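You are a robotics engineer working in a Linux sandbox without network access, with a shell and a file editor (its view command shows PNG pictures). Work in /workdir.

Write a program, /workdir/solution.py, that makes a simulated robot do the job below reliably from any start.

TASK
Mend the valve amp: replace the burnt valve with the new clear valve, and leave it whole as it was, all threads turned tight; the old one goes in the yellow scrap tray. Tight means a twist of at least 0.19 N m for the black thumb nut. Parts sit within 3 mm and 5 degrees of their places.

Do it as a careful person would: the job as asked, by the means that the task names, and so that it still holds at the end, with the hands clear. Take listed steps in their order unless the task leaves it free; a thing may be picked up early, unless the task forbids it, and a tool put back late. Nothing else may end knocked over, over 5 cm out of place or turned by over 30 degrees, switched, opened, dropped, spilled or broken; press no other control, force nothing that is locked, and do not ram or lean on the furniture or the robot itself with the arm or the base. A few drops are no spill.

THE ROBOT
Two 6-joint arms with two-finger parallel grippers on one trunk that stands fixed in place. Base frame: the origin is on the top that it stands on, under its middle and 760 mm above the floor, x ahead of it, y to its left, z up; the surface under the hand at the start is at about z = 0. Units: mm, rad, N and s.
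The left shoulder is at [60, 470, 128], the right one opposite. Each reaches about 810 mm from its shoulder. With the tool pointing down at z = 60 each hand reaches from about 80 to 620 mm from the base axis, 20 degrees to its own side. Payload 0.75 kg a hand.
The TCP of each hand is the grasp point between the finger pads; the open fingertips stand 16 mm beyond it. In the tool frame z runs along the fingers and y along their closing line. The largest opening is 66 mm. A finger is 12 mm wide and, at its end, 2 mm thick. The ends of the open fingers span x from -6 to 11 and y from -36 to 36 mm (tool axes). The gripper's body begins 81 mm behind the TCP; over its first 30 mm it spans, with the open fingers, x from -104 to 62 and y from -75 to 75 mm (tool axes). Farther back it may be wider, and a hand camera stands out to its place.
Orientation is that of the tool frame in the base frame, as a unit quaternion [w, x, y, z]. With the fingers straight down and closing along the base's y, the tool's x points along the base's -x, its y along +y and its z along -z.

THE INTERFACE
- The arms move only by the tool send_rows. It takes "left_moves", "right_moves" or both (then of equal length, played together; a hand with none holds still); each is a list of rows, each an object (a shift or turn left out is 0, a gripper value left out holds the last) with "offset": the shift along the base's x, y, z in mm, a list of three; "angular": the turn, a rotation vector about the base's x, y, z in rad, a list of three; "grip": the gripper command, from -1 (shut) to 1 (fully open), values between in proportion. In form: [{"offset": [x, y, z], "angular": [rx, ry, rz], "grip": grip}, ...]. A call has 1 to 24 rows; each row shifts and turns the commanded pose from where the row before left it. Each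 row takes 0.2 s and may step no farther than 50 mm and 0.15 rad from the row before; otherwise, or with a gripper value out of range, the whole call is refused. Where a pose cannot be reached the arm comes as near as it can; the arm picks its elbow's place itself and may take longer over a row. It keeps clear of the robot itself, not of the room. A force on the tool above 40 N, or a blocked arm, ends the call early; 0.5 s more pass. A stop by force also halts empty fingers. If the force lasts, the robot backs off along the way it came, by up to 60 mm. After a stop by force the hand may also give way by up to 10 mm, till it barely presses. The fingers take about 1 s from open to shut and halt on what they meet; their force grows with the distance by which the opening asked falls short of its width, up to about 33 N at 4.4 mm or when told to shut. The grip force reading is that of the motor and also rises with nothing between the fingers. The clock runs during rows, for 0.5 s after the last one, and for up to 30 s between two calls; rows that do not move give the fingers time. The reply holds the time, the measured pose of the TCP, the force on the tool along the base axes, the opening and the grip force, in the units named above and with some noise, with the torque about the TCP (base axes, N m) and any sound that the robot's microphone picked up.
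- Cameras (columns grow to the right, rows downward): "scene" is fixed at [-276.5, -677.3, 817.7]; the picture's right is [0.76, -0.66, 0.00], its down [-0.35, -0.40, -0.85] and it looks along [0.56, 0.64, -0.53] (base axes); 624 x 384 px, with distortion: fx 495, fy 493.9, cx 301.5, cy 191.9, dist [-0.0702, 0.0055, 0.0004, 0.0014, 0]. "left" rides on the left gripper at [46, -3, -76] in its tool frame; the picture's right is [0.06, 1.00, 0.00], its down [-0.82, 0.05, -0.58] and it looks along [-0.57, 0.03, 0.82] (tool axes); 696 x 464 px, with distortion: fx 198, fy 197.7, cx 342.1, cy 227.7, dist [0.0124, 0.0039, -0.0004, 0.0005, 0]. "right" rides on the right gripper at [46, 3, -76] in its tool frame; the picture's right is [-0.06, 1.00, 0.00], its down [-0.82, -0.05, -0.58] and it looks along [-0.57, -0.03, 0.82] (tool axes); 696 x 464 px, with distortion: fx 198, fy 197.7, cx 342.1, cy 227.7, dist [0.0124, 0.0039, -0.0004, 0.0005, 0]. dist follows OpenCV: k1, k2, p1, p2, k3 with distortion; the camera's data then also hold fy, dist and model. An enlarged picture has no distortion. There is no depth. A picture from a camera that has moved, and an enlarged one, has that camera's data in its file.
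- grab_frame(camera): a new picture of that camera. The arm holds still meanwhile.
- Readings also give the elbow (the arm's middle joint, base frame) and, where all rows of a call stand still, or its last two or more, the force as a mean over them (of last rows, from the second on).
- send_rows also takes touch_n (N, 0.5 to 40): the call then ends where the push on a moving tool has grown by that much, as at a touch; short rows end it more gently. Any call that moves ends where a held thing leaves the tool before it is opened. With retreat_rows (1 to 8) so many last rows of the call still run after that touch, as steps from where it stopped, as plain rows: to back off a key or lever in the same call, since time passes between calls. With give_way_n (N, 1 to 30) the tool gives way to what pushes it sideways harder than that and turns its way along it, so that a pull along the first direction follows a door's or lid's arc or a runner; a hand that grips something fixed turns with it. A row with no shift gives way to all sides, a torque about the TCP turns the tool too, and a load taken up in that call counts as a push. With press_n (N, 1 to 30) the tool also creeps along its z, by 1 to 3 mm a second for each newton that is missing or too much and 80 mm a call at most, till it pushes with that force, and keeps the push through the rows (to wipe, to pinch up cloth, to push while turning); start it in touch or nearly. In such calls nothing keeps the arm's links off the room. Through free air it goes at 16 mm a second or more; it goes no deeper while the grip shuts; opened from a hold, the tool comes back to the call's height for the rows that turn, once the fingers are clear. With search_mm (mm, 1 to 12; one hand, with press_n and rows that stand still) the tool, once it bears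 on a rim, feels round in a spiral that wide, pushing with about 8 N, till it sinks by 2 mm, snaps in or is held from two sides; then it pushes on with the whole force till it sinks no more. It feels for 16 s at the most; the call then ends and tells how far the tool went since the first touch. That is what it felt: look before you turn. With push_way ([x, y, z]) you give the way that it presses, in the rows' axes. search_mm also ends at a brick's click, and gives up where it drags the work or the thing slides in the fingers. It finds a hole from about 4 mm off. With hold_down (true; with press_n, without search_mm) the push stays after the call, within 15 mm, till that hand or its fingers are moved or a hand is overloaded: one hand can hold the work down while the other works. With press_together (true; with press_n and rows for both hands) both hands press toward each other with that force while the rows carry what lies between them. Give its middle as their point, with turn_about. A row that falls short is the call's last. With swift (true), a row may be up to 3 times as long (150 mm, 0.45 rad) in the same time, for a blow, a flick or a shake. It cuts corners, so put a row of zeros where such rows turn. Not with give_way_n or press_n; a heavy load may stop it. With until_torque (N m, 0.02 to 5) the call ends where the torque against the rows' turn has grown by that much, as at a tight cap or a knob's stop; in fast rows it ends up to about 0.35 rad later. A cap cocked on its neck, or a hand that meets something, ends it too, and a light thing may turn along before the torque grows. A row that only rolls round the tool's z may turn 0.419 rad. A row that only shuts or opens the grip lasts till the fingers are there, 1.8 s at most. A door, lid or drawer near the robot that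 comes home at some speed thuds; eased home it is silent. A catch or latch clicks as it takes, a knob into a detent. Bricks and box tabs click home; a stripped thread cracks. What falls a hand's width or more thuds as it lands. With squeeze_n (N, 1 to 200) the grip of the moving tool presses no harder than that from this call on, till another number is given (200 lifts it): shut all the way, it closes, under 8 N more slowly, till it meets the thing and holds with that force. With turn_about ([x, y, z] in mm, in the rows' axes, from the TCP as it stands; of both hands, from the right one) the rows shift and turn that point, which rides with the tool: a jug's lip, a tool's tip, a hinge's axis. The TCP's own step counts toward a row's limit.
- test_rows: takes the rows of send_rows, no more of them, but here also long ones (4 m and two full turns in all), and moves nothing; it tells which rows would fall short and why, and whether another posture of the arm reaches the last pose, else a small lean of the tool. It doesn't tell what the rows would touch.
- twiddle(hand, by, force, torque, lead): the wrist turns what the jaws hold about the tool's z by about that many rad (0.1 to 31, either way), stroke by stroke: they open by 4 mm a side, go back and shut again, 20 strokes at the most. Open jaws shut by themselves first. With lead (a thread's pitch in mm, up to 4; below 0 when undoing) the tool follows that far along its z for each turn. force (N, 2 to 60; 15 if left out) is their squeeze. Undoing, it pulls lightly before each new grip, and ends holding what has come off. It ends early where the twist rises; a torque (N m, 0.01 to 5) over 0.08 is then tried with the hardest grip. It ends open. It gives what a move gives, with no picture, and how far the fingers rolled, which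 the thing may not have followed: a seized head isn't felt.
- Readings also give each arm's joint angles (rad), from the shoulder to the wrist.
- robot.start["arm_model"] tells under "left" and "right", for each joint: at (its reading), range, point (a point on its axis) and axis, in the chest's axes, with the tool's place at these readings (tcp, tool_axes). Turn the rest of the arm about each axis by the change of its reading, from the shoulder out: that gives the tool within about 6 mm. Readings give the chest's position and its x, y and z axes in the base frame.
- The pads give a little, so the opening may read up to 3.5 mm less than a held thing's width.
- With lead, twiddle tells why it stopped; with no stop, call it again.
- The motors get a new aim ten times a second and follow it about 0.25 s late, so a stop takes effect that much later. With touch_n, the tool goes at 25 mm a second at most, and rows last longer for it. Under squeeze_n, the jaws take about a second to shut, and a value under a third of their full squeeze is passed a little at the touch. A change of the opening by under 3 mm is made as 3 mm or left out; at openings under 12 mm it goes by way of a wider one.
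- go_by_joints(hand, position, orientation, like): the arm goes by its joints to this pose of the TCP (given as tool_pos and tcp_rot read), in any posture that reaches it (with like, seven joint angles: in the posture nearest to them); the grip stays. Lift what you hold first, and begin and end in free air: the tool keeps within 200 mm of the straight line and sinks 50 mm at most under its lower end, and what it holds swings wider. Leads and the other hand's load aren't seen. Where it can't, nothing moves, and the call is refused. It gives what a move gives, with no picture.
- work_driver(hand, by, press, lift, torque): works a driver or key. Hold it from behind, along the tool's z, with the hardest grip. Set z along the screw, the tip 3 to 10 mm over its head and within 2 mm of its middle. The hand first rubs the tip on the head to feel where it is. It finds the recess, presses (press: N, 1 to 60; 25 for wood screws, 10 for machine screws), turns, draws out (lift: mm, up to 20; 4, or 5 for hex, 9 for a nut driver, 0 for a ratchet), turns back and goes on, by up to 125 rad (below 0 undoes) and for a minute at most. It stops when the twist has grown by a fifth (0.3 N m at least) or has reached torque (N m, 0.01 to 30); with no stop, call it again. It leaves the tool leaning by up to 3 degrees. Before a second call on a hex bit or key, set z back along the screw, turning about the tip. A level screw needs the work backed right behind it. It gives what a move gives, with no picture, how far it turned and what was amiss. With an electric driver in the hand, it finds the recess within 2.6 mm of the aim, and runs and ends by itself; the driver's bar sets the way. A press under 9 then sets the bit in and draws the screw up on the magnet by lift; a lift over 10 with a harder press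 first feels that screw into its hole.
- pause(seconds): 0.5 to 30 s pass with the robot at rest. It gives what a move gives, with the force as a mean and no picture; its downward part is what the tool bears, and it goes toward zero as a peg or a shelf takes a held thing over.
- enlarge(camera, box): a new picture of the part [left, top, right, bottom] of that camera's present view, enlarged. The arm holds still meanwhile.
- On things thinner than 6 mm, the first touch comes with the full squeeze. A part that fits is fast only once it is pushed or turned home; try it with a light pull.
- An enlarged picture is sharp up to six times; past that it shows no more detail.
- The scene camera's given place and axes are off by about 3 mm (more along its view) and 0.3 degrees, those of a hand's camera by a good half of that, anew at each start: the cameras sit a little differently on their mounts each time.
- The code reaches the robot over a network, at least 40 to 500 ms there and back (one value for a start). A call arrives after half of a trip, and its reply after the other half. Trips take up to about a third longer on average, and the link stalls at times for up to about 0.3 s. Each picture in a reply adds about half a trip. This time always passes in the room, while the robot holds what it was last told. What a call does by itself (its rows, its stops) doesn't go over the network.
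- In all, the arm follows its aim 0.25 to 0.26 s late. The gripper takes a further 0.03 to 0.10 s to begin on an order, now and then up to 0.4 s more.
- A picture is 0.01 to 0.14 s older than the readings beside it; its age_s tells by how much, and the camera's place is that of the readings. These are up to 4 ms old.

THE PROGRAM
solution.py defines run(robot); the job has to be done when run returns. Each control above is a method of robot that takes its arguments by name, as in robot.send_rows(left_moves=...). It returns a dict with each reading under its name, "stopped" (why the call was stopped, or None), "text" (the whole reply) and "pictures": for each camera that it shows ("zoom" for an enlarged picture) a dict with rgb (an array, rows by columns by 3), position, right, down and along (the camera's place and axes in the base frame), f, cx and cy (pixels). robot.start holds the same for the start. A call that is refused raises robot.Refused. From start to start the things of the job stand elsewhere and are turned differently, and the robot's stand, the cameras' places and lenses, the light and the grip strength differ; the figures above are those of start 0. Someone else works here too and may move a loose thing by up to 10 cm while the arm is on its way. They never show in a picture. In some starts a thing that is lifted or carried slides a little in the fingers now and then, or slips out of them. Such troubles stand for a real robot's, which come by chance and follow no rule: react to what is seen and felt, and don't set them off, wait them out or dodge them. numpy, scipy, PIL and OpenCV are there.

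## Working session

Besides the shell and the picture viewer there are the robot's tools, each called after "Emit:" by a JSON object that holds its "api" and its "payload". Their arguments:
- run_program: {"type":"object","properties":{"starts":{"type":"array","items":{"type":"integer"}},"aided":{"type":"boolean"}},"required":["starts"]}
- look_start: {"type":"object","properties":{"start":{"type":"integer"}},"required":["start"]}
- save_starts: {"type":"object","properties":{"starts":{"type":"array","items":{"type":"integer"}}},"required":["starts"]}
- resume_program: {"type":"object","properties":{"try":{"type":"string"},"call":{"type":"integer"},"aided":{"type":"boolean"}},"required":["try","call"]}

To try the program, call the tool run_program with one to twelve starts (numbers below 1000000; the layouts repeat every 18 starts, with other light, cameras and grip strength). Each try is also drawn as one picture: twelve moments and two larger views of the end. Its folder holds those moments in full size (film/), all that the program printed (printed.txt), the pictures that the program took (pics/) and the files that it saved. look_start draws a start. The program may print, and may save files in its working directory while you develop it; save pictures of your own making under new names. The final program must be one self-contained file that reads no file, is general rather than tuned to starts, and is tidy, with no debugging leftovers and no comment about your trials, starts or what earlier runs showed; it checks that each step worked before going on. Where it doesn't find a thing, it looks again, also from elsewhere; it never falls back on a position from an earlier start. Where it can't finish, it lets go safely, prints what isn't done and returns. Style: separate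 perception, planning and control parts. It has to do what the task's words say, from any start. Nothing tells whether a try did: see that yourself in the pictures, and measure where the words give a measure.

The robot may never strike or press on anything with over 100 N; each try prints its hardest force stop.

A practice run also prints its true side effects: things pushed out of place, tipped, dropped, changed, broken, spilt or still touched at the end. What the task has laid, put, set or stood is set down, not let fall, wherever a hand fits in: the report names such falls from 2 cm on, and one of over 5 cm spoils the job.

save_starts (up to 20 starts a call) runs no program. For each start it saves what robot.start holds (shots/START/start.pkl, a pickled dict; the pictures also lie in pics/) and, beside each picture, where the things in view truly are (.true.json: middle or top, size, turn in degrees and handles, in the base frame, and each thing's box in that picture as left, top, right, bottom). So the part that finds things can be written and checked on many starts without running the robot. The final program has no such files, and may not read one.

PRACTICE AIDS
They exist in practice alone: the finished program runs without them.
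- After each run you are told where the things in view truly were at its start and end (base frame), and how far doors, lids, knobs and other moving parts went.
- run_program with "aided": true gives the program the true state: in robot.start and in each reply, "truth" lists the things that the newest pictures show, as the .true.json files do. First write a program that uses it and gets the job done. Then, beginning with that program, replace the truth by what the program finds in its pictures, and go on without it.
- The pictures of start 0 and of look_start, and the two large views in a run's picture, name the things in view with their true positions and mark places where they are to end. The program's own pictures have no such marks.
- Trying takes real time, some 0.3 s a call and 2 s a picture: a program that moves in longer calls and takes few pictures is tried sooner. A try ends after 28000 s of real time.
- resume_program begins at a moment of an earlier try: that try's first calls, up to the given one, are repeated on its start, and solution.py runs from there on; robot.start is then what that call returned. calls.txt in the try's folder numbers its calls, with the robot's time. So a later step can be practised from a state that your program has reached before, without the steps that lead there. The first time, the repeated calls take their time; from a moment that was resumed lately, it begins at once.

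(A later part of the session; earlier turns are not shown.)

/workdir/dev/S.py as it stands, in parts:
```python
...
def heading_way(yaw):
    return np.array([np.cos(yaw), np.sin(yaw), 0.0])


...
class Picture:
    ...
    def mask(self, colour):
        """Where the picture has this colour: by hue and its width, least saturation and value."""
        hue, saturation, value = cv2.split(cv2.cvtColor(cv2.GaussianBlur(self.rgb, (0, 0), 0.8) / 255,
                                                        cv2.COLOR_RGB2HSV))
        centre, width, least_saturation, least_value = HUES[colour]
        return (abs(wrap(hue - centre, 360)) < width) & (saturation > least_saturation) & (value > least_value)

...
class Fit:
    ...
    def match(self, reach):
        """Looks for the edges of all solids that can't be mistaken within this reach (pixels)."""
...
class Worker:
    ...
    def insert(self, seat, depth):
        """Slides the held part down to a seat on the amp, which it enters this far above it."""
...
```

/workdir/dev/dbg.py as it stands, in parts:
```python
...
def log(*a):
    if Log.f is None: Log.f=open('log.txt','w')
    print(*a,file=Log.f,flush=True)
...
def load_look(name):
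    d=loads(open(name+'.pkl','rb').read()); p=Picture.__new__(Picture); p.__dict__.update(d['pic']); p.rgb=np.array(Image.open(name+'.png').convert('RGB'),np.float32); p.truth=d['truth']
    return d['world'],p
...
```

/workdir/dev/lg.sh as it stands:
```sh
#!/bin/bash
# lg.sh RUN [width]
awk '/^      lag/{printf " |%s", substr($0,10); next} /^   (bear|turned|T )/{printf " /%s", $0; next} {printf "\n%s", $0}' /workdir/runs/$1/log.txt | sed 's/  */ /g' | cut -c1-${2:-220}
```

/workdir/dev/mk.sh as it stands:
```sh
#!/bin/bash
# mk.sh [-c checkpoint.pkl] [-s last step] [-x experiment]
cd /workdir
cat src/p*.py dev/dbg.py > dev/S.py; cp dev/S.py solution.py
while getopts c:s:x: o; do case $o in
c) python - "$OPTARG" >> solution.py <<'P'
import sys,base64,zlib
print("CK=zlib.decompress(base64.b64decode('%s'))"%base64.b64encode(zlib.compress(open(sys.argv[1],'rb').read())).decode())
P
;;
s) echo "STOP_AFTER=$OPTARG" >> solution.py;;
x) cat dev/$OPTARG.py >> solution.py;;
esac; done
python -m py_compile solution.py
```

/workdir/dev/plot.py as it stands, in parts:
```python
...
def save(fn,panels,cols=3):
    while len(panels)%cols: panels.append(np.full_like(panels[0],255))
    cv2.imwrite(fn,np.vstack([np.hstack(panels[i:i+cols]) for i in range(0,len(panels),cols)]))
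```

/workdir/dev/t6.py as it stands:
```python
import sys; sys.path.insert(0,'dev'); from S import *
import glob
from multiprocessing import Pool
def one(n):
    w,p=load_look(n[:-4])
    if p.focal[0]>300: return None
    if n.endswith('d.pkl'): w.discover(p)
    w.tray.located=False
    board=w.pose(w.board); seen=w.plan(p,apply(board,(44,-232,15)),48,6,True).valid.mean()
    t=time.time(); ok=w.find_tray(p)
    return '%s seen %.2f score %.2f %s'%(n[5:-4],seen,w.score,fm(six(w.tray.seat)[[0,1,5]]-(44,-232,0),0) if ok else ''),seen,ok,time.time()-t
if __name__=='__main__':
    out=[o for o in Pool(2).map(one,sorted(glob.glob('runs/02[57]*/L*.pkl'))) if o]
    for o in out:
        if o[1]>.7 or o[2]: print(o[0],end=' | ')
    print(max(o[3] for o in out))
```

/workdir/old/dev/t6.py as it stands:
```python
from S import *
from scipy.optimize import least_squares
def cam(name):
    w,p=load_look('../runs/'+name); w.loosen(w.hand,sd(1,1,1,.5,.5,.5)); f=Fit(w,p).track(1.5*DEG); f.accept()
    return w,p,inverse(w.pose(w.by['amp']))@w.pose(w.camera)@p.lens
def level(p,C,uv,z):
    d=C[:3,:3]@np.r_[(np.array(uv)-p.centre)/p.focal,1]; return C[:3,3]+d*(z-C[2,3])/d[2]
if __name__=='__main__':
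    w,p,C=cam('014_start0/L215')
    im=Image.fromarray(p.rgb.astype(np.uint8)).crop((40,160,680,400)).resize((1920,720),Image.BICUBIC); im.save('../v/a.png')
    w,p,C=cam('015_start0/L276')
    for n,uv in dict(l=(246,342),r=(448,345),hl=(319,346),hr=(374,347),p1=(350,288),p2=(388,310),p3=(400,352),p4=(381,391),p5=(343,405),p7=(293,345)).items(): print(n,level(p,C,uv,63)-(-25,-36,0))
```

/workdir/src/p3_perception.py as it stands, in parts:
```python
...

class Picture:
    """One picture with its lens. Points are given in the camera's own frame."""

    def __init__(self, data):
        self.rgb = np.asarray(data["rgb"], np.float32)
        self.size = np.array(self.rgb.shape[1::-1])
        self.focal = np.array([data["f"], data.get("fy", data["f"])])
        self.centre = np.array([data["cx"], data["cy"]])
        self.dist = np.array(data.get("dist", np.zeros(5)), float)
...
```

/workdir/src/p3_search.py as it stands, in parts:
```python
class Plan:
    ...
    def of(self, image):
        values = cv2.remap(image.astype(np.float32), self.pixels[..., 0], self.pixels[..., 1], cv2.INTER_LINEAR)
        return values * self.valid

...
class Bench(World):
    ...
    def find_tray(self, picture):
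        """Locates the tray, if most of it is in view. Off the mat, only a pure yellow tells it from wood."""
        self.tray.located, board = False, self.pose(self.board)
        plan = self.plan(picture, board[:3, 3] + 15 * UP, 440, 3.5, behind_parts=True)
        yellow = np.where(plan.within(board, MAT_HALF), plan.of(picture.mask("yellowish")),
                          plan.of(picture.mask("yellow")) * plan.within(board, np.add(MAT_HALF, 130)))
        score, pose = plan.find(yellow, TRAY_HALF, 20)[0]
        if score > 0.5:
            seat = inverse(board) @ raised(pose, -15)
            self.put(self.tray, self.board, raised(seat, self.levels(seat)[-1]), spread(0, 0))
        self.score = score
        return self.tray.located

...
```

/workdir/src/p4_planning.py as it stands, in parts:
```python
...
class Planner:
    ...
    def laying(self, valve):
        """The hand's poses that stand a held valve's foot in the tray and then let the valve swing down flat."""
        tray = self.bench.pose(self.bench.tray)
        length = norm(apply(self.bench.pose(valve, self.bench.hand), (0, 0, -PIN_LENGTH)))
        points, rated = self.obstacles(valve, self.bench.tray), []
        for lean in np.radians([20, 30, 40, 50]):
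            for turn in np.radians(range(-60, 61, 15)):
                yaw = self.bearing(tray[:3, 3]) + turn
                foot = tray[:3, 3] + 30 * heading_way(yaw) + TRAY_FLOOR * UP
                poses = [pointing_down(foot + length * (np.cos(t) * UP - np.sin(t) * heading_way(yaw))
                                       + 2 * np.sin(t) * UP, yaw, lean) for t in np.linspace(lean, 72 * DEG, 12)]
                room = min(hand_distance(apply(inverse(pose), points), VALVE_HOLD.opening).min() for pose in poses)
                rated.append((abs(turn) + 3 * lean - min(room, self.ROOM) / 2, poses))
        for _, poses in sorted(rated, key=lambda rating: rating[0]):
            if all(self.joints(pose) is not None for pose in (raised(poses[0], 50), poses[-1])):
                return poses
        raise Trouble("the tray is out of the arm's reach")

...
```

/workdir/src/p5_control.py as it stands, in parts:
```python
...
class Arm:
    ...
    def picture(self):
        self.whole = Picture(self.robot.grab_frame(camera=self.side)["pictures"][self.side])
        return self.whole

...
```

Emit:
{"api": "run_program", "payload": {"starts": [3,4,5,6,7,8], "aided": true}}

```text
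start 3: the program ran to its end; ended at 696 s after 469 calls; force stops 0; side effects: none; picture: runs/030_start3/film.png
truly, at the start (base frame, mm): red valve amp middle [258.0, 150.0, 88.0], turned -90.0 degrees; steel valve guard middle [240.0, 150.0, 146.0], turned -90.0 degrees; clear valve middle [240.0, 186.0, 103.0], turned -90.0 degrees; clear valve middle [220.0, -35.0, 54.0], turned -90.0 degrees; black thumb nut middle [240.0, 242.0, 158.0], turned -90.0 degrees; black thumb nut middle [240.0, 58.0, 158.0], turned -90.0 degrees; burnt valve middle [240.0, 114.0, 103.0], turned -90.0 degrees; amp scrap top [309.0, -82.0, 15.0], turned -90.0 degrees; music box lid middle [268.0, -630.0, 80.0], turned to -0.0 degrees (shut 0.0, open 100.0); coffee mill crank middle [490.0, -383.0, 101.0], turned to 0.0 degrees (shut 0.0, open 360.0); coffee bean jar middle [470.0, -470.0, 50.0], turned -90.0 degrees; valve amp leaflet middle [464.0, 356.0, 133.0], turned -90.0 degrees; music box crank middle [280.0, -657.0, 40.0], turned to 0.0 degrees (shut 0.0, open 360.0); music box middle [270.0, -630.0, 38.0], turned -90.0 degrees; coffee pot middle [270.0, -263.0, 45.0], turned 90.0 degrees; tea glass middle [450.0, -620.0, 43.0], turned 90.0 degrees
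truly, at the end (base frame, mm): red valve amp middle [257.0, 151.0, 88.0], turned -90.0 degrees; steel valve guard middle [240.0, 151.0, 145.0], turned -90.0 degrees; clear valve middle [239.0, 187.0, 103.0], turned -90.0 degrees; clear valve middle [239.0, 115.0, 103.0], turned -90.0 degrees; black thumb nut middle [240.0, 243.0, 158.0], turned 175.0 degrees; black thumb nut middle [238.0, 59.0, 158.0], turned -136.0 degrees; burnt valve middle [315.0, -69.0, 31.0], turned 157.0 degrees; amp scrap top [309.0, -81.0, 15.0], turned -90.0 degrees; music box lid middle [268.0, -630.0, 80.0], turned to -0.0 degrees (shut 0.0, open 100.0); coffee mill crank middle [490.0, -383.0, 101.0], turned to 0.0 degrees (shut 0.0, open 360.0); repair work board middle [265.0, 151.0, 13.0], turned -90.0 degrees; valve amp leaflet middle [464.0, 356.0, 133.0], turned -90.0 degrees; coffee bean jar middle [470.0, -470.0, 50.0], turned -90.0 degrees; music box crank middle [280.0, -657.0, 40.0], turned to 0.0 degrees (shut 0.0, open 360.0); music box middle [270.0, -630.0, 38.0], turned -90.0 degrees; coffee pot middle [270.0, -263.0, 45.0], turned 90.0 degrees
truly, parts that move: music box lid turns from 0 (shut) to 100 (open) degrees: -0 at the start, -0 to -0 on the way, -0 at the end; coffee mill crank turns from 0 (shut) to 360 (open) degrees: 0 at the start, 0 to 0 on the way, 0 at the end; music box crank turns from 0 (shut) to 360 (open) degrees: 0 at the start, 0 to 0 on the way, 0 at the end; soda stand head slides from 0 (shut) to 150 (open) mm: 0 at the start, 0 to 0 on the way, 0 at the end; soda siphon stand gas button slides from 0 (shut) to 6 (open) mm: -0 at the start, -0 to -0 on the way, -0 at the end
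The amp is mended.

start 4: the program ran to its end; ended at 710 s after 499 calls; force stops 0; side effects: none; picture: runs/030_start4/film.png
truly, at the start (base frame, mm): red valve amp middle [258.0, 150.0, 88.0], turned -90.0 degrees; steel valve guard middle [240.0, 150.0, 146.0], turned -90.0 degrees; clear valve middle [240.0, 186.0, 103.0], turned -90.0 degrees; clear valve middle [220.0, -35.0, 54.0], turned -90.0 degrees; black thumb nut middle [240.0, 242.0, 158.0], turned -90.0 degrees; black thumb nut middle [240.0, 58.0, 158.0], turned -90.0 degrees; burnt valve middle [240.0, 114.0, 103.0], turned -90.0 degrees; amp scrap top [309.0, -82.0, 15.0], turned -90.0 degrees; music box lid middle [268.0, -630.0, 80.0], turned to -0.0 degrees (shut 0.0, open 100.0); coffee mill crank middle [490.0, -383.0, 101.0], turned to 0.0 degrees (shut 0.0, open 360.0); valve amp leaflet middle [464.0, 356.0, 133.0], turned -90.0 degrees; coffee bean jar middle [470.0, -470.0, 50.0], turned -90.0 degrees; soda stand head middle [530.0, 70.0, 385.0], slid to 0.0 (shut 0.0, open 150.0); coffee pot middle [270.0, -263.0, 45.0], turned 90.0 degrees; soda siphon stand gas button middle [530.0, 70.0, 411.0], slid to -0.0 (shut 0.0, open 6.0); music box crank middle [280.0, -657.0, 40.0], turned to 0.0 degrees (shut 0.0, open 360.0)
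truly, at the end (base frame, mm): red valve amp middle [258.0, 150.0, 88.0], turned -90.0 degrees; steel valve guard middle [240.0, 150.0, 145.0], turned -90.0 degrees; clear valve middle [240.0, 186.0, 103.0], turned -90.0 degrees; clear valve middle [240.0, 114.0, 103.0], turned -90.0 degrees; black thumb nut middle [240.0, 242.0, 158.0], turned -164.0 degrees; black thumb nut middle [240.0, 58.0, 158.0], turned -129.0 degrees; burnt valve middle [318.0, -70.0, 31.0], turned 154.0 degrees; amp scrap top [309.0, -82.0, 15.0], turned -90.0 degrees; music box lid middle [268.0, -630.0, 80.0], turned to -0.0 degrees (shut 0.0, open 100.0); coffee mill crank middle [490.0, -383.0, 101.0], turned to 0.0 degrees (shut 0.0, open 360.0); repair work board middle [265.0, 150.0, 13.0], turned -90.0 degrees; valve amp leaflet middle [464.0, 356.0, 133.0], turned -90.0 degrees; coffee bean jar middle [470.0, -470.0, 50.0], turned -90.0 degrees; coffee pot middle [270.0, -263.0, 45.0], turned 90.0 degrees; music box crank middle [280.0, -657.0, 40.0], turned to 0.0 degrees (shut 0.0, open 360.0); music box middle [270.0, -630.0, 38.0], turned -90.0 degrees
truly, parts that move: music box lid turns from 0 (shut) to 100 (open) degrees: -0 at the start, -0 to -0 on the way, -0 at the end; coffee mill crank turns from 0 (shut) to 360 (open) degrees: 0 at the start, 0 to 0 on the way, 0 at the end; soda stand head slides from 0 (shut) to 150 (open) mm: 0 at the start, 0 to 0 on the way, 0 at the end; soda siphon stand gas button slides from 0 (shut) to 6 (open) mm: -0 at the start, -0 to -0 on the way, -0 at the end; music box crank turns from 0 (shut) to 360 (open) degrees: 0 at the start, 0 to 0 on the way, 0 at the end
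The amp is mended.

start 5: the program ran to its end; ended at 752 s after 492 calls; force stops 0; side effects: none; picture: runs/030_start5/film.png
truly, at the start (base frame, mm): red valve amp middle [258.0, 150.0, 88.0], turned -90.0 degrees; steel valve guard middle [240.0, 150.0, 146.0], turned -90.0 degrees; clear valve middle [240.0, 186.0, 103.0], turned -90.0 degrees; clear valve middle [220.0, -35.0, 54.0], turned -90.0 degrees; black thumb nut middle [240.0, 242.0, 158.0], turned -90.0 degrees; black thumb nut middle [240.0, 58.0, 158.0], turned -90.0 degrees; burnt valve middle [240.0, 114.0, 103.0], turned -90.0 degrees; amp scrap top [309.0, -82.0, 15.0], turned -90.0 degrees; valve amp leaflet middle [464.0, 356.0, 133.0], turned -90.0 degrees; music box lid middle [268.0, -630.0, 80.0], turned to -0.0 degrees (shut 0.0, open 100.0); coffee mill crank middle [490.0, -383.0, 101.0], turned to 0.0 degrees (shut 0.0, open 360.0); soda stand head middle [530.0, 70.0, 385.0], slid to 0.0 (shut 0.0, open 150.0); coffee bean jar middle [470.0, -470.0, 50.0], turned -90.0 degrees; soda siphon stand gas button middle [530.0, 70.0, 411.0], slid to -0.0 (shut 0.0, open 6.0); music box crank middle [280.0, -657.0, 40.0], turned to 0.0 degrees (shut 0.0, open 360.0); coffee pot middle [270.0, -263.0, 45.0], turned 90.0 degrees
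truly, at the end (base frame, mm): red valve amp middle [258.0, 150.0, 88.0], turned -90.0 degrees; steel valve guard middle [240.0, 150.0, 145.0], turned -90.0 degrees; clear valve middle [240.0, 186.0, 103.0], turned -90.0 degrees; clear valve middle [240.0, 114.0, 103.0], turned -90.0 degrees; black thumb nut middle [240.0, 242.0, 158.0], turned -163.0 degrees; black thumb nut middle [240.0, 58.0, 158.0], turned -145.0 degrees; burnt valve middle [318.0, -70.0, 30.0], turned 157.0 degrees; amp scrap top [309.0, -82.0, 15.0], turned -90.0 degrees; music box lid middle [268.0, -630.0, 80.0], turned to -0.0 degrees (shut 0.0, open 100.0); coffee mill crank middle [490.0, -383.0, 101.0], turned to 0.0 degrees (shut 0.0, open 360.0); repair work board middle [265.0, 150.0, 13.0], turned -90.0 degrees; coffee bean jar middle [470.0, -470.0, 50.0], turned -90.0 degrees; valve amp leaflet middle [464.0, 356.0, 133.0], turned -90.0 degrees; music box crank middle [280.0, -657.0, 40.0], turned to 0.0 degrees (shut 0.0, open 360.0); coffee pot middle [270.0, -263.0, 45.0], turned 90.0 degrees; music box middle [270.0, -630.0, 38.0], turned -90.0 degrees
truly, parts that move: music box lid turns from 0 (shut) to 100 (open) degrees: -0 at the start, -0 to -0 on the way, -0 at the end; coffee mill crank turns from 0 (shut) to 360 (open) degrees: 0 at the start, 0 to 0 on the way, 0 at the end; soda stand head slides from 0 (shut) to 150 (open) mm: 0 at the start, 0 to 0 on the way, 0 at the end; soda siphon stand gas button slides from 0 (shut) to 6 (open) mm: -0 at the start, -0 to -0 on the way, -0 at the end; music box crank turns from 0 (shut) to 360 (open) degrees: 0 at the start, 0 to 0 on the way, 0 at the end
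The amp is mended.

start 6: the program ran to its end; ended at 707 s after 502 calls; force stops 0; side effects: none; picture: runs/030_start6/film.png
truly, at the start (base frame, mm): red valve amp middle [258.0, 150.0, 88.0], turned -90.0 degrees; steel valve guard middle [240.0, 150.0, 146.0], turned -90.0 degrees; clear valve middle [240.0, 186.0, 103.0], turned -90.0 degrees; clear valve middle [220.0, -35.0, 54.0], turned -90.0 degrees; black thumb nut middle [240.0, 242.0, 158.0], turned -90.0 degrees; black thumb nut middle [240.0, 58.0, 158.0], turned -90.0 degrees; burnt valve middle [240.0, 114.0, 103.0], turned -90.0 degrees; amp scrap top [309.0, -82.0, 15.0], turned -90.0 degrees; music box lid middle [268.0, -630.0, 80.0], turned to -0.0 degrees (shut 0.0, open 100.0); coffee mill crank middle [490.0, -383.0, 101.0], turned to 0.0 degrees (shut 0.0, open 360.0); coffee bean jar middle [470.0, -470.0, 50.0], turned -90.0 degrees; valve amp leaflet middle [464.0, 356.0, 133.0], turned -90.0 degrees; music box crank middle [280.0, -657.0, 40.0], turned to 0.0 degrees (shut 0.0, open 360.0); soda stand head middle [530.0, 70.0, 385.0], slid to 0.0 (shut 0.0, open 150.0); music box middle [270.0, -630.0, 38.0], turned -90.0 degrees; coffee pot middle [270.0, -263.0, 45.0], turned 90.0 degrees
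truly, at the end (base frame, mm): red valve amp middle [258.0, 150.0, 88.0], turned -90.0 degrees; steel valve guard middle [240.0, 149.0, 145.0], turned -90.0 degrees; clear valve middle [240.0, 186.0, 103.0], turned -90.0 degrees; clear valve middle [240.0, 114.0, 103.0], turned -90.0 degrees; black thumb nut middle [240.0, 242.0, 158.0], turned -154.0 degrees; black thumb nut middle [240.0, 58.0, 158.0], turned -152.0 degrees; burnt valve middle [315.0, -70.0, 31.0], turned 158.0 degrees; amp scrap top [309.0, -82.0, 15.0], turned -90.0 degrees; music box lid middle [268.0, -630.0, 80.0], turned to -0.0 degrees (shut 0.0, open 100.0); coffee mill crank middle [490.0, -383.0, 101.0], turned to 0.0 degrees (shut 0.0, open 360.0); repair work board middle [265.0, 150.0, 13.0], turned -90.0 degrees; coffee bean jar middle [470.0, -470.0, 50.0], turned -90.0 degrees; valve amp leaflet middle [464.0, 356.0, 133.0], turned -90.0 degrees; music box crank middle [280.0, -657.0, 40.0], turned to 0.0 degrees (shut 0.0, open 360.0); music box middle [270.0, -630.0, 38.0], turned -90.0 degrees; coffee pot middle [270.0, -263.0, 45.0], turned 90.0 degrees
truly, parts that move: music box lid turns from 0 (shut) to 100 (open) degrees: -0 at the start, -0 to -0 on the way, -0 at the end; coffee mill crank turns from 0 (shut) to 360 (open) degrees: 0 at the start, 0 to 0 on the way, 0 at the end; music box crank turns from 0 (shut) to 360 (open) degrees: 0 at the start, 0 to 0 on the way, 0 at the end; soda stand head slides from 0 (shut) to 150 (open) mm: 0 at the start, 0 to 0 on the way, 0 at the end; soda siphon stand gas button slides from 0 (shut) to 6 (open) mm: -0 at the start, -0 to -0 on the way, -0 at the end
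The amp is mended.

start 7: the program ran to its end; ended at 711 s after 486 calls; force stops 0; side effects: none; picture: runs/030_start7/film.png
truly, at the start (base frame, mm): red valve amp middle [258.0, 150.0, 88.0], turned -90.0 degrees; steel valve guard middle [240.0, 150.0, 146.0], turned -90.0 degrees; clear valve middle [240.0, 186.0, 103.0], turned -90.0 degrees; clear valve middle [220.0, -35.0, 54.0], turned -90.0 degrees; black thumb nut middle [240.0, 242.0, 158.0], turned -90.0 degrees; black thumb nut middle [240.0, 58.0, 158.0], turned -90.0 degrees; burnt valve middle [240.0, 114.0, 103.0], turned -90.0 degrees; amp scrap top [309.0, -82.0, 15.0], turned -90.0 degrees; valve amp leaflet middle [464.0, 356.0, 133.0], turned -90.0 degrees; music box lid middle [268.0, -630.0, 80.0], turned to -0.0 degrees (shut 0.0, open 100.0); coffee mill crank middle [490.0, -383.0, 101.0], turned to 0.0 degrees (shut 0.0, open 360.0); coffee bean jar middle [470.0, -470.0, 50.0], turned -90.0 degrees; music box crank middle [280.0, -657.0, 40.0], turned to 0.0 degrees (shut 0.0, open 360.0); music box middle [270.0, -630.0, 38.0], turned -90.0 degrees; coffee pot middle [270.0, -263.0, 45.0], turned 90.0 degrees; soda stand head middle [530.0, 70.0, 385.0], slid to 0.0 (shut 0.0, open 150.0)
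truly, at the end (base frame, mm): red valve amp middle [258.0, 150.0, 88.0], turned -90.0 degrees; steel valve guard middle [241.0, 150.0, 145.0], turned -90.0 degrees; clear valve middle [240.0, 186.0, 103.0], turned -90.0 degrees; clear valve middle [240.0, 114.0, 103.0], turned -90.0 degrees; black thumb nut middle [240.0, 242.0, 158.0], turned -164.0 degrees; black thumb nut middle [240.0, 58.0, 158.0], turned -133.0 degrees; burnt valve middle [313.0, -70.0, 31.0], turned 153.0 degrees; amp scrap top [309.0, -82.0, 15.0], turned -90.0 degrees; music box lid middle [268.0, -630.0, 80.0], turned to -0.0 degrees (shut 0.0, open 100.0); coffee mill crank middle [490.0, -383.0, 101.0], turned to 0.0 degrees (shut 0.0, open 360.0); repair work board middle [265.0, 150.0, 13.0], turned -90.0 degrees; coffee bean jar middle [470.0, -470.0, 50.0], turned -90.0 degrees; valve amp leaflet middle [464.0, 356.0, 133.0], turned -90.0 degrees; music box crank middle [280.0, -657.0, 40.0], turned to 0.0 degrees (shut 0.0, open 360.0); music box middle [270.0, -630.0, 38.0], turned -90.0 degrees; coffee pot middle [270.0, -263.0, 45.0], turned 90.0 degrees
truly, parts that move: music box lid turns from 0 (shut) to 100 (open) degrees: -0 at the start, -0 to -0 on the way, -0 at the end; coffee mill crank turns from 0 (shut) to 360 (open) degrees: 0 at the start, 0 to 0 on the way, 0 at the end; music box crank turns from 0 (shut) to 360 (open) degrees: 0 at the start, 0 to 0 on the way, 0 at the end; soda stand head slides from 0 (shut) to 150 (open) mm: 0 at the start, 0 to 0 on the way, 0 at the end; soda siphon stand gas button slides from 0 (shut) to 6 (open) mm: -0 at the start, -0 to -0 on the way, -0 at the end
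The amp is mended.

start 8: the program ran to its end; ended at 656 s after 464 calls; force stops 0; side effects: none; picture: runs/030_start8/film.png
truly, at the start (base frame, mm): red valve amp middle [258.0, 150.0, 88.0], turned -90.0 degrees; steel valve guard middle [240.0, 150.0, 146.0], turned -90.0 degrees; clear valve middle [220.0, -35.0, 54.0], turned -90.0 degrees; black thumb nut middle [240.0, 242.0, 158.0], turned -90.0 degrees; black thumb nut middle [240.0, 58.0, 158.0], turned -90.0 degrees; burnt valve middle [240.0, 114.0, 103.0], turned -90.0 degrees; amp scrap top [309.0, -82.0, 15.0], turned -90.0 degrees; valve amp leaflet middle [464.0, 356.0, 133.0], turned -90.0 degrees; music box lid middle [268.0, -630.0, 80.0], turned to -0.0 degrees (shut 0.0, open 100.0); coffee mill crank middle [490.0, -383.0, 101.0], turned to 0.0 degrees (shut 0.0, open 360.0); coffee bean jar middle [470.0, -470.0, 50.0], turned -90.0 degrees; music box crank middle [280.0, -657.0, 40.0], turned to 0.0 degrees (shut 0.0, open 360.0); music box middle [270.0, -630.0, 38.0], turned -90.0 degrees; coffee pot middle [270.0, -263.0, 45.0], turned 90.0 degrees; tea glass middle [450.0, -620.0, 43.0], turned 90.0 degrees; coffee mill middle [503.0, -290.0, 118.0], turned -90.0 degrees
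truly, at the end (base frame, mm): red valve amp middle [257.0, 151.0, 88.0], turned -90.0 degrees; steel valve guard middle [240.0, 150.0, 145.0], turned -90.0 degrees; clear valve middle [239.0, 187.0, 103.0], turned -90.0 degrees; clear valve middle [239.0, 115.0, 103.0], turned -90.0 degrees; black thumb nut middle [239.0, 243.0, 158.0], turned -171.0 degrees; black thumb nut middle [239.0, 59.0, 158.0], turned -141.0 degrees; burnt valve middle [312.0, -64.0, 31.0], turned 156.0 degrees; amp scrap top [307.0, -77.0, 15.0], turned -89.0 degrees; music box lid middle [268.0, -630.0, 80.0], turned to -0.0 degrees (shut 0.0, open 100.0); coffee mill crank middle [490.0, -383.0, 101.0], turned to 0.0 degrees (shut 0.0, open 360.0); repair work board middle [265.0, 150.0, 13.0], turned -90.0 degrees; valve amp leaflet middle [464.0, 356.0, 133.0], turned -90.0 degrees; coffee bean jar middle [470.0, -470.0, 50.0], turned -90.0 degrees; music box crank middle [280.0, -657.0, 40.0], turned to 0.0 degrees (shut 0.0, open 360.0); music box middle [270.0, -630.0, 38.0], turned -90.0 degrees; coffee pot middle [270.0, -263.0, 45.0], turned 90.0 degrees
truly, parts that move: music box lid turns from 0 (shut) to 100 (open) degrees: -0 at the start, -0 to -0 on the way, -0 at the end; coffee mill crank turns from 0 (shut) to 360 (open) degrees: 0 at the start, 0 to 0 on the way, 0 at the end; music box crank turns from 0 (shut) to 360 (open) degrees: 0 at the start, 0 to 0 on the way, 0 at the end; soda stand head slides from 0 (shut) to 150 (open) mm: 0 at the start, 0 to 0 on the way, 0 at the end; soda siphon stand gas button slides from 0 (shut) to 6 (open) mm: -0 at the start, -0 to -0 on the way, -0 at the end
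The amp is mended.
```

```bash
cd /workdir; mkdir -p bak; cat src/p*.py > bak/v1.py; for s in 3 4 5 6 7 8; do echo "== $s"; bash dev/lg.sh 030_start$s 400 | grep -E "tray [TF]|gloss|filling|STOP|heard|offset" | sed -E 's/^(#[0-9]+).* F (\[[^]]*\]).*heard.: (.*)\}.*bear ([-0-9]+).*/\1 \2 \3 b\4/; s/ offset //; s/([0-9]\.[0-9]{3})[0-9]+/\1/' | tr '\n' ';' | cut -c1-1300; echo; done; bash dev/lg.sh 030_start8 330 | sed -n '/STEP 6/,/STEP 7/p'
```

```text
== 3
 tray True 0.68 [36.9 -239.4 0.0 -0.0 0.0 76.9]; gloss v0 0.049; gloss v1 0.241;#193 [0.3 0.0 -2.2] 'pop' b-28; tray True 0.80 [44.2 -228.6 0.3 -0.1 -0.0 2.1]; filling 0.168;new 0.7 7.2 0.4;new 1.0 1.0 0.5;#236 [1.4 -2.0 18.1] 'snap' b28;new 0.5 1.0 0.6;guard 0.2 16.9 0.4;guard 0.8 9.5 0.7;guard 0.7 0.2 0.2;guard 0.8 0.0 0.2;nut0 0.5 9.0 0.2;nut0 0.5 1.3 1.0;nut0 0.2 -0.7 0.3;nut0 0.0 -0.4 0.0;nut1 0.7 9.7 0.7;nut1 0.7 1.4 0.9;nut1 0.7 -0.8 0.5;nut1 0.0 -0.5 0.0;

== 4
 tray True 0.76 [42.1 -242.5 -0.0 0.0 -0.0 2.3]; gloss v0 0.036; gloss v1 0.213;#204 [0.6 -0.6 -2.2] 'pop' b-32; tray True 0.62 [44.5 -226.9 0.2 -0.0 -0.0 -0.5]; filling 0.140;new 0.5 6.6 0.3;new 0.9 0.8 0.5;#250 [1.7 -1.1 19.2] 'snap' b32;new 0.2 1.0 0.2;guard 0.7 17.8 0.6;guard 1.0 11.7 0.2;guard 0.2 -0.0 0.3;guard 0.4 -0.2 0.4;nut0 1.7 9.3 0.4;nut0 1.7 5.5 0.4;nut0 1.8 5.4 0.3;nut0 0.6 8.9 0.7;nut0 0.5 3.5 0.4;nut0 0.1 -0.9 0.3;nut0 0.0 -0.4 0.0;nut1 0.5 10.8 1.4;nut1 1.5 2.4 0.2;nut1 0.8 -0.9 0.6;nut1 0.0 -0.4 0.0;

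== 5
 tray True 0.72 [42.5 -242.5 -0.0 -0.0 -0.0 89.4]; gloss v0 0.036; gloss v1 0.209;#203 [0.1 0.0 -2.4] 'pop' b-32; tray True 0.56 [45.2 -227.5 -0.2 0.1 -0.2 -1.2]; filling 0.156;new 0.9 6.5 0.5;new 1.8 3.4 0.4;new 0.9 7.0 0.6;new 0.4 0.4 0.4;#264 [1.2 -1.8 19.0] 'snap' b28;new 0.1 1.1 0.1;guard 0.6 18.4 0.6;guard 0.6 9.3 0.7;guard 0.7 -0.1 0.3;guard 0.6 -0.3 0.3;nut0 0.3 8.9 0.3;nut0 0.4 -0.6 1.2;nut0 0.5 -0.8 0.1;nut0 0.0 -0.2 0.0;nut1 0.5 8.9 0.7;nut1 0.1 0.7 1.0;nut1 0.7 -0.8 0.3;nut1 0.0 -0.5 0.0;

== 6
 tray True 0.55 [18.0 -233.3 0.0 -0.0 -0.0 41.8]; gloss v0 0.071; gloss v1 0.245;#201 [0.2 -0.1 -1.2] 'pop' b-28; tray True 0.82 [43.5 -227.1 0.2 -0.0 -0.1 -0.8]; filling 0.165;new 0.4 7.3 0.3;new 0.2 0.7 0.7;#253 [-1.0 3.2 20.6] 'snap' b32;new 0.2 1.2 0.2;guard 0.3 17.1 0.3;guard 1.0 8.4 1.1;guard 0.6 0.2 0.4;guard 0.9 -0.1 0.3;nut0 0.5 9.0 0.4;nut0 0.4 1.3 0.7;nut0 0.2 -0.7 0.2;nut0 0.1 -0.5 0.0;nut1 0.2 10.3 0.8;nut1 1.2 2.2 0.9;nut1 0.5 -0.8 0.3;nut1 0.0 -0.5 0.0;

== 7
 tray True 0.77 [44.2 -229.8 0.0 -0.0 -0.0 87.3]; gloss v0 0.052; gloss v1 0.229;#191 [0.0 -0.3 -2.5] 'pop' b-32; tray True 0.82 [44.2 -227.0 0.1 -0.0 -0.0 -0.6]; filling 0.16;new 0.6 7.5 0.8;new 0.5 0.6 0.4;#237 [2.4 -3.6 22.0] 'snap' b32;new 0.2 0.9 0.3;guard 0.4 18.6 0.5;guard 0.8 11.2 0.7;guard 1.1 -0.1 0.1;guard 1.1 -0.5 0.2;nut0 0.3 9.9 0.3;nut0 0.6 4.8 0.5;nut0 0.5 4.9 0.8;nut0 0.2 9.3 0.5;nut0 0.4 -0.2 0.9;nut0 0.1 -0.6 0.4;nut0 0.0 -0.4 0.0;nut1 0.5 10.9 0.7;nut1 0.4 -0.7 1.7;nut1 0.7 -0.6 0.2;nut1 0.0 -0.5 0.0;

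== 8
 tray True 0.77 [43.8 -242.7 -0.0 -0.0 -0.0 88.8]; gloss v0 0.054; gloss v1 0.247;#190 [0.7 -0.3 -2.5] 'pop' b-32; tray True 0.88 [44.2 -227.0 -0.1 0.1 -0.1 -0.6]; filling 0.168;new 0.6 5.3 0.7;new 0.2 0.6 0.4;#235 [1.4 -1.8 25.4] 'snap' b32;new 0.1 1.0 0.2;guard 0.6 18.9 0.3;guard 1.1 8.8 1.2;guard 0.6 0.3 0.4;guard 0.8 -0.2 0.2;nut0 0.2 8.8 1.0;nut0 0.5 3.2 0.4;nut0 0.1 -0.2 0.2;nut0 0.0 -0.3 0.0;nut1 1.4 9.9 1.0;nut1 0.1 1.6 0.7;nut1 0.3 -0.2 0.5;nut1 0.0 -0.4 0.0;

== STEP 6 lay the burnt valve in the scrap tray call 194
- travel
#195 12r [61.0 -180.7 20.3] -0.11 t 295.6 p [302.4 -71.1 192.7] J6 -0.042 F [4.9 -9.8 2.3] T [0.05 0.04 0.01] op 27.3 32.9 | [0 -52 20 4 -18 -7]
#196 look board:24/0.92 burnt:50/0.80 | hand [38.9 -224.2 176.2 -17.1 -7.6 -66.3] corr [0.1 0.2 -0.3 0.1 -0.1 0.0] | held [45.1 -237.4 128.8 -15.2 -8.1 -6.3] grip [0.0 -0.1 49.6 -1.5 -0.6 -59.9] / T burnt valve [307.0, -80.0, 167.0] -98.0 16
 tray True 0.88 [44.2 -227.0 -0.1 0.1 -0.1 -0.6]
#197 7r [9.9 -14.3 -65.4] -0.75 t 299.4 p [306.4 -81.4 139.4] J6 -0.902 F [-4.3 5.1 -1.7] T [0.08 0.00 -0.03] op 27.3 33.0 | [-6 -5 -28 7 7 -7]
#198 look board:48/0.81 burnt:49/0.73 new:51/0.75 | hand [42.3 -234.5 120.6 -19.7 6.2 -110.0] corr [0.4 -0.5 0.5 -0.1 -0.0 0.0] | held [37.7 -250.1 73.6 -19.6 -3.0 -49.7] grip [0.0 -0.1 49.8 -1.4 -0.5 -59.9] / T burnt valve [305.0, -92.0, 111.0] -142.0 18
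#199 6r [-5.8 -0.0 -60.6] -0.00 t 301.6 p [305.5 -80.2 83.9] J6 -0.941 F [0.5 0.6 1.8] T [0.01 0.12 0.00] op 27.3 33.3 | [2 -6 -10 6 2 -7]
#200 1r [0.0 0.0 0.0] 0.00 g0 squeeze_n=8 t 302.5 p [305.1 -79.8 82.9] J6 -0.941 F [-1.5 4.7 0.8] T [-0.06 0.00 0.06] op 27.9 8.8 | [2 -6 -14 6 4 -8]
#201 14r [19.1 33.8 -43.5] 0.02 t 305.9 p [322.0 -51.1 50.8] J6 -1.061 F [1.5 -2.4 6.9] T [-0.03 0.11 -0.02] op 28.1 8.8 | [-4 6 -2 -2 6 -7]
#202 1r [0.0 0.0 0.0] 0.00 g46 t 307.0 p [321.5 -48.2 42.1] J6 -1.061 F [0.9 -2.2 4.8] T [0.07 -0.13 0.06] op 45.8 0.1 | [-4 -6 -6 6 4 -8]
#203 5r [-18.3 -35.6 118.4] -0.03 t 308.6 p [304.3 -81.7 154.4] J6 -0.887 F [-4.5 8.1 -2.6] T [-0.04 0.03 -0.04] op 45.9 0.0 | [0 3 -40 4 12 8]
#204 look board:60/0.72 new:45/0.64 | hand [40.5 -234.7 135.5 -18.7 6.5 -110.7] corr [0.3 -0.0 0.1 0.1 0.0 0.1]
 filling 0.1684567552289429
== STEP 7 plug in the new valve call 204
```

```bash
cd /workdir; for s in 4 5 6; do bash dev/lg.sh 030_start$s 40 | grep -B1 "tray True" | grep "^#"; done; cat > /tmp/m.py <<'E'
import sys; sys.path.insert(0,'dev'); from S import *
import glob,re
ims=[]
for s in (4,5,6):
    L=open('runs/030_start%d/log.txt'%s).read().split('\n'); i=[k for k,l in enumerate(L) if 'tray True' in l][1]
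    n=[re.match(r'#(\d+) look',l) for l in L[:i]]; n=[m for m in n if m][-1][1]
    w,p=load_look('runs/030_start%d/L%s'%(s,n if s!=6 else '004d'))
    ims.append(np.hstack([p.rgb,np.stack([p.mask('yellowish'),p.mask('yellow'),p.mask('blue')],2)*255])[:300])
Image.fromarray(np.vstack(ims).astype(np.uint8)).save('/tmp/a.png')
E
python /tmp/m.py
```

```text
#210 look board:26/0.88 burnt:54/0.59 | 
#209 look board:27/0.89 burnt:50/0.74 | 
#207 look board:42/0.71 burnt:52/0.77 ne
```

View /tmp/a.png

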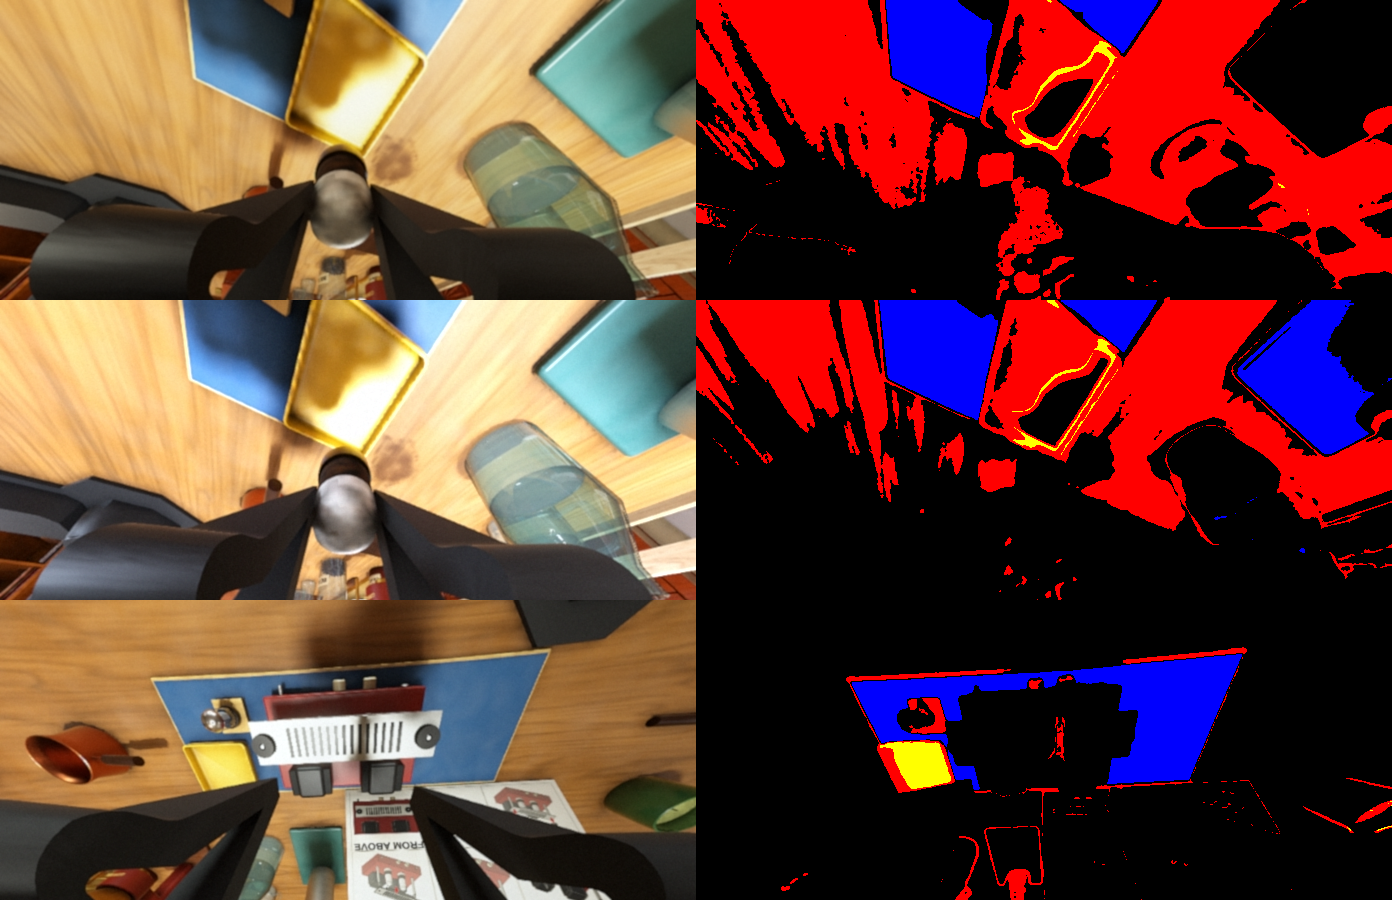

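```bash
cd /workdir; python - <<'E'
p='src/p3_perception.py'; s=open(p).read()
a=s.index("HUES = "); b=s.index("class Picture")
s=s[:a]+'''HUES = {"red": (0, 13, 0.4, 0.1), "blue": (210, 30, 0.2, 0.08), "warm": (45, 23, 0.1, 0.15),
        "yellow": (56, 10, 0.45, 0.3), "glaring": (0, 180, -1, 0.97)}


'''+s[b:]
open(p,'w').write(s)
p='src/p3_search.py'; s=open(p).read()
s=s.replace('''plan.of(picture.mask("yellowish")),''','''plan.of(picture.mask("warm") | picture.mask("glaring") & ~picture.mask("blue")),''')
open(p,'w').write(s)
p='src/p4_planning.py'; s=open(p).read()
s=s.replace("foot = tray[:3, 3] + 30 * heading_way(yaw)","foot = tray[:3, 3] + 36 * heading_way(yaw)")
open(p,'w').write(s)
E
bash dev/mk.sh; sed -i "s#runs/02\[57\]\*/L\*.pkl#runs/030_start[456]/L[02]0*.pkl#" dev/t6.py; OMP_NUM_THREADS=1 python dev/t6.py; du -sh runs; df -h . | tail -1
```

```text
030_start4/L004d seen 0.99 score 0.75 [-2 -11 2] | 030_start4/L007 seen 1.00 score 0.78 [1 4 89] | 030_start4/L208 seen 0.59 score 0.55 [21 5 56] | 030_start5/L004d seen 0.91 score 0.74 [-2 -10 89] | 030_start5/L009 seen 0.99 score 0.79 [1 4 89] | 030_start5/L207 seen 0.61 score 0.59 [29 0 32] | 030_start5/L209 seen 0.96 score 0.81 [1 1 2] | 030_start6/L004d seen 0.51 score 0.52 [-22 2 42] | 030_start6/L009 seen 0.97 score 0.71 [-9 -10 3] | 030_start6/L205 seen 0.63 score 0.56 [17 1 68] | 030_start6/L207 seen 0.93 score 0.82 [-1 5 -1] | 030_start6/L209 seen 0.88 score 0.77 [-1 -6 80] | 1.4214224815368652
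1.5G	runs
/dev/vda        252G  3.3G   78G   5% /
```

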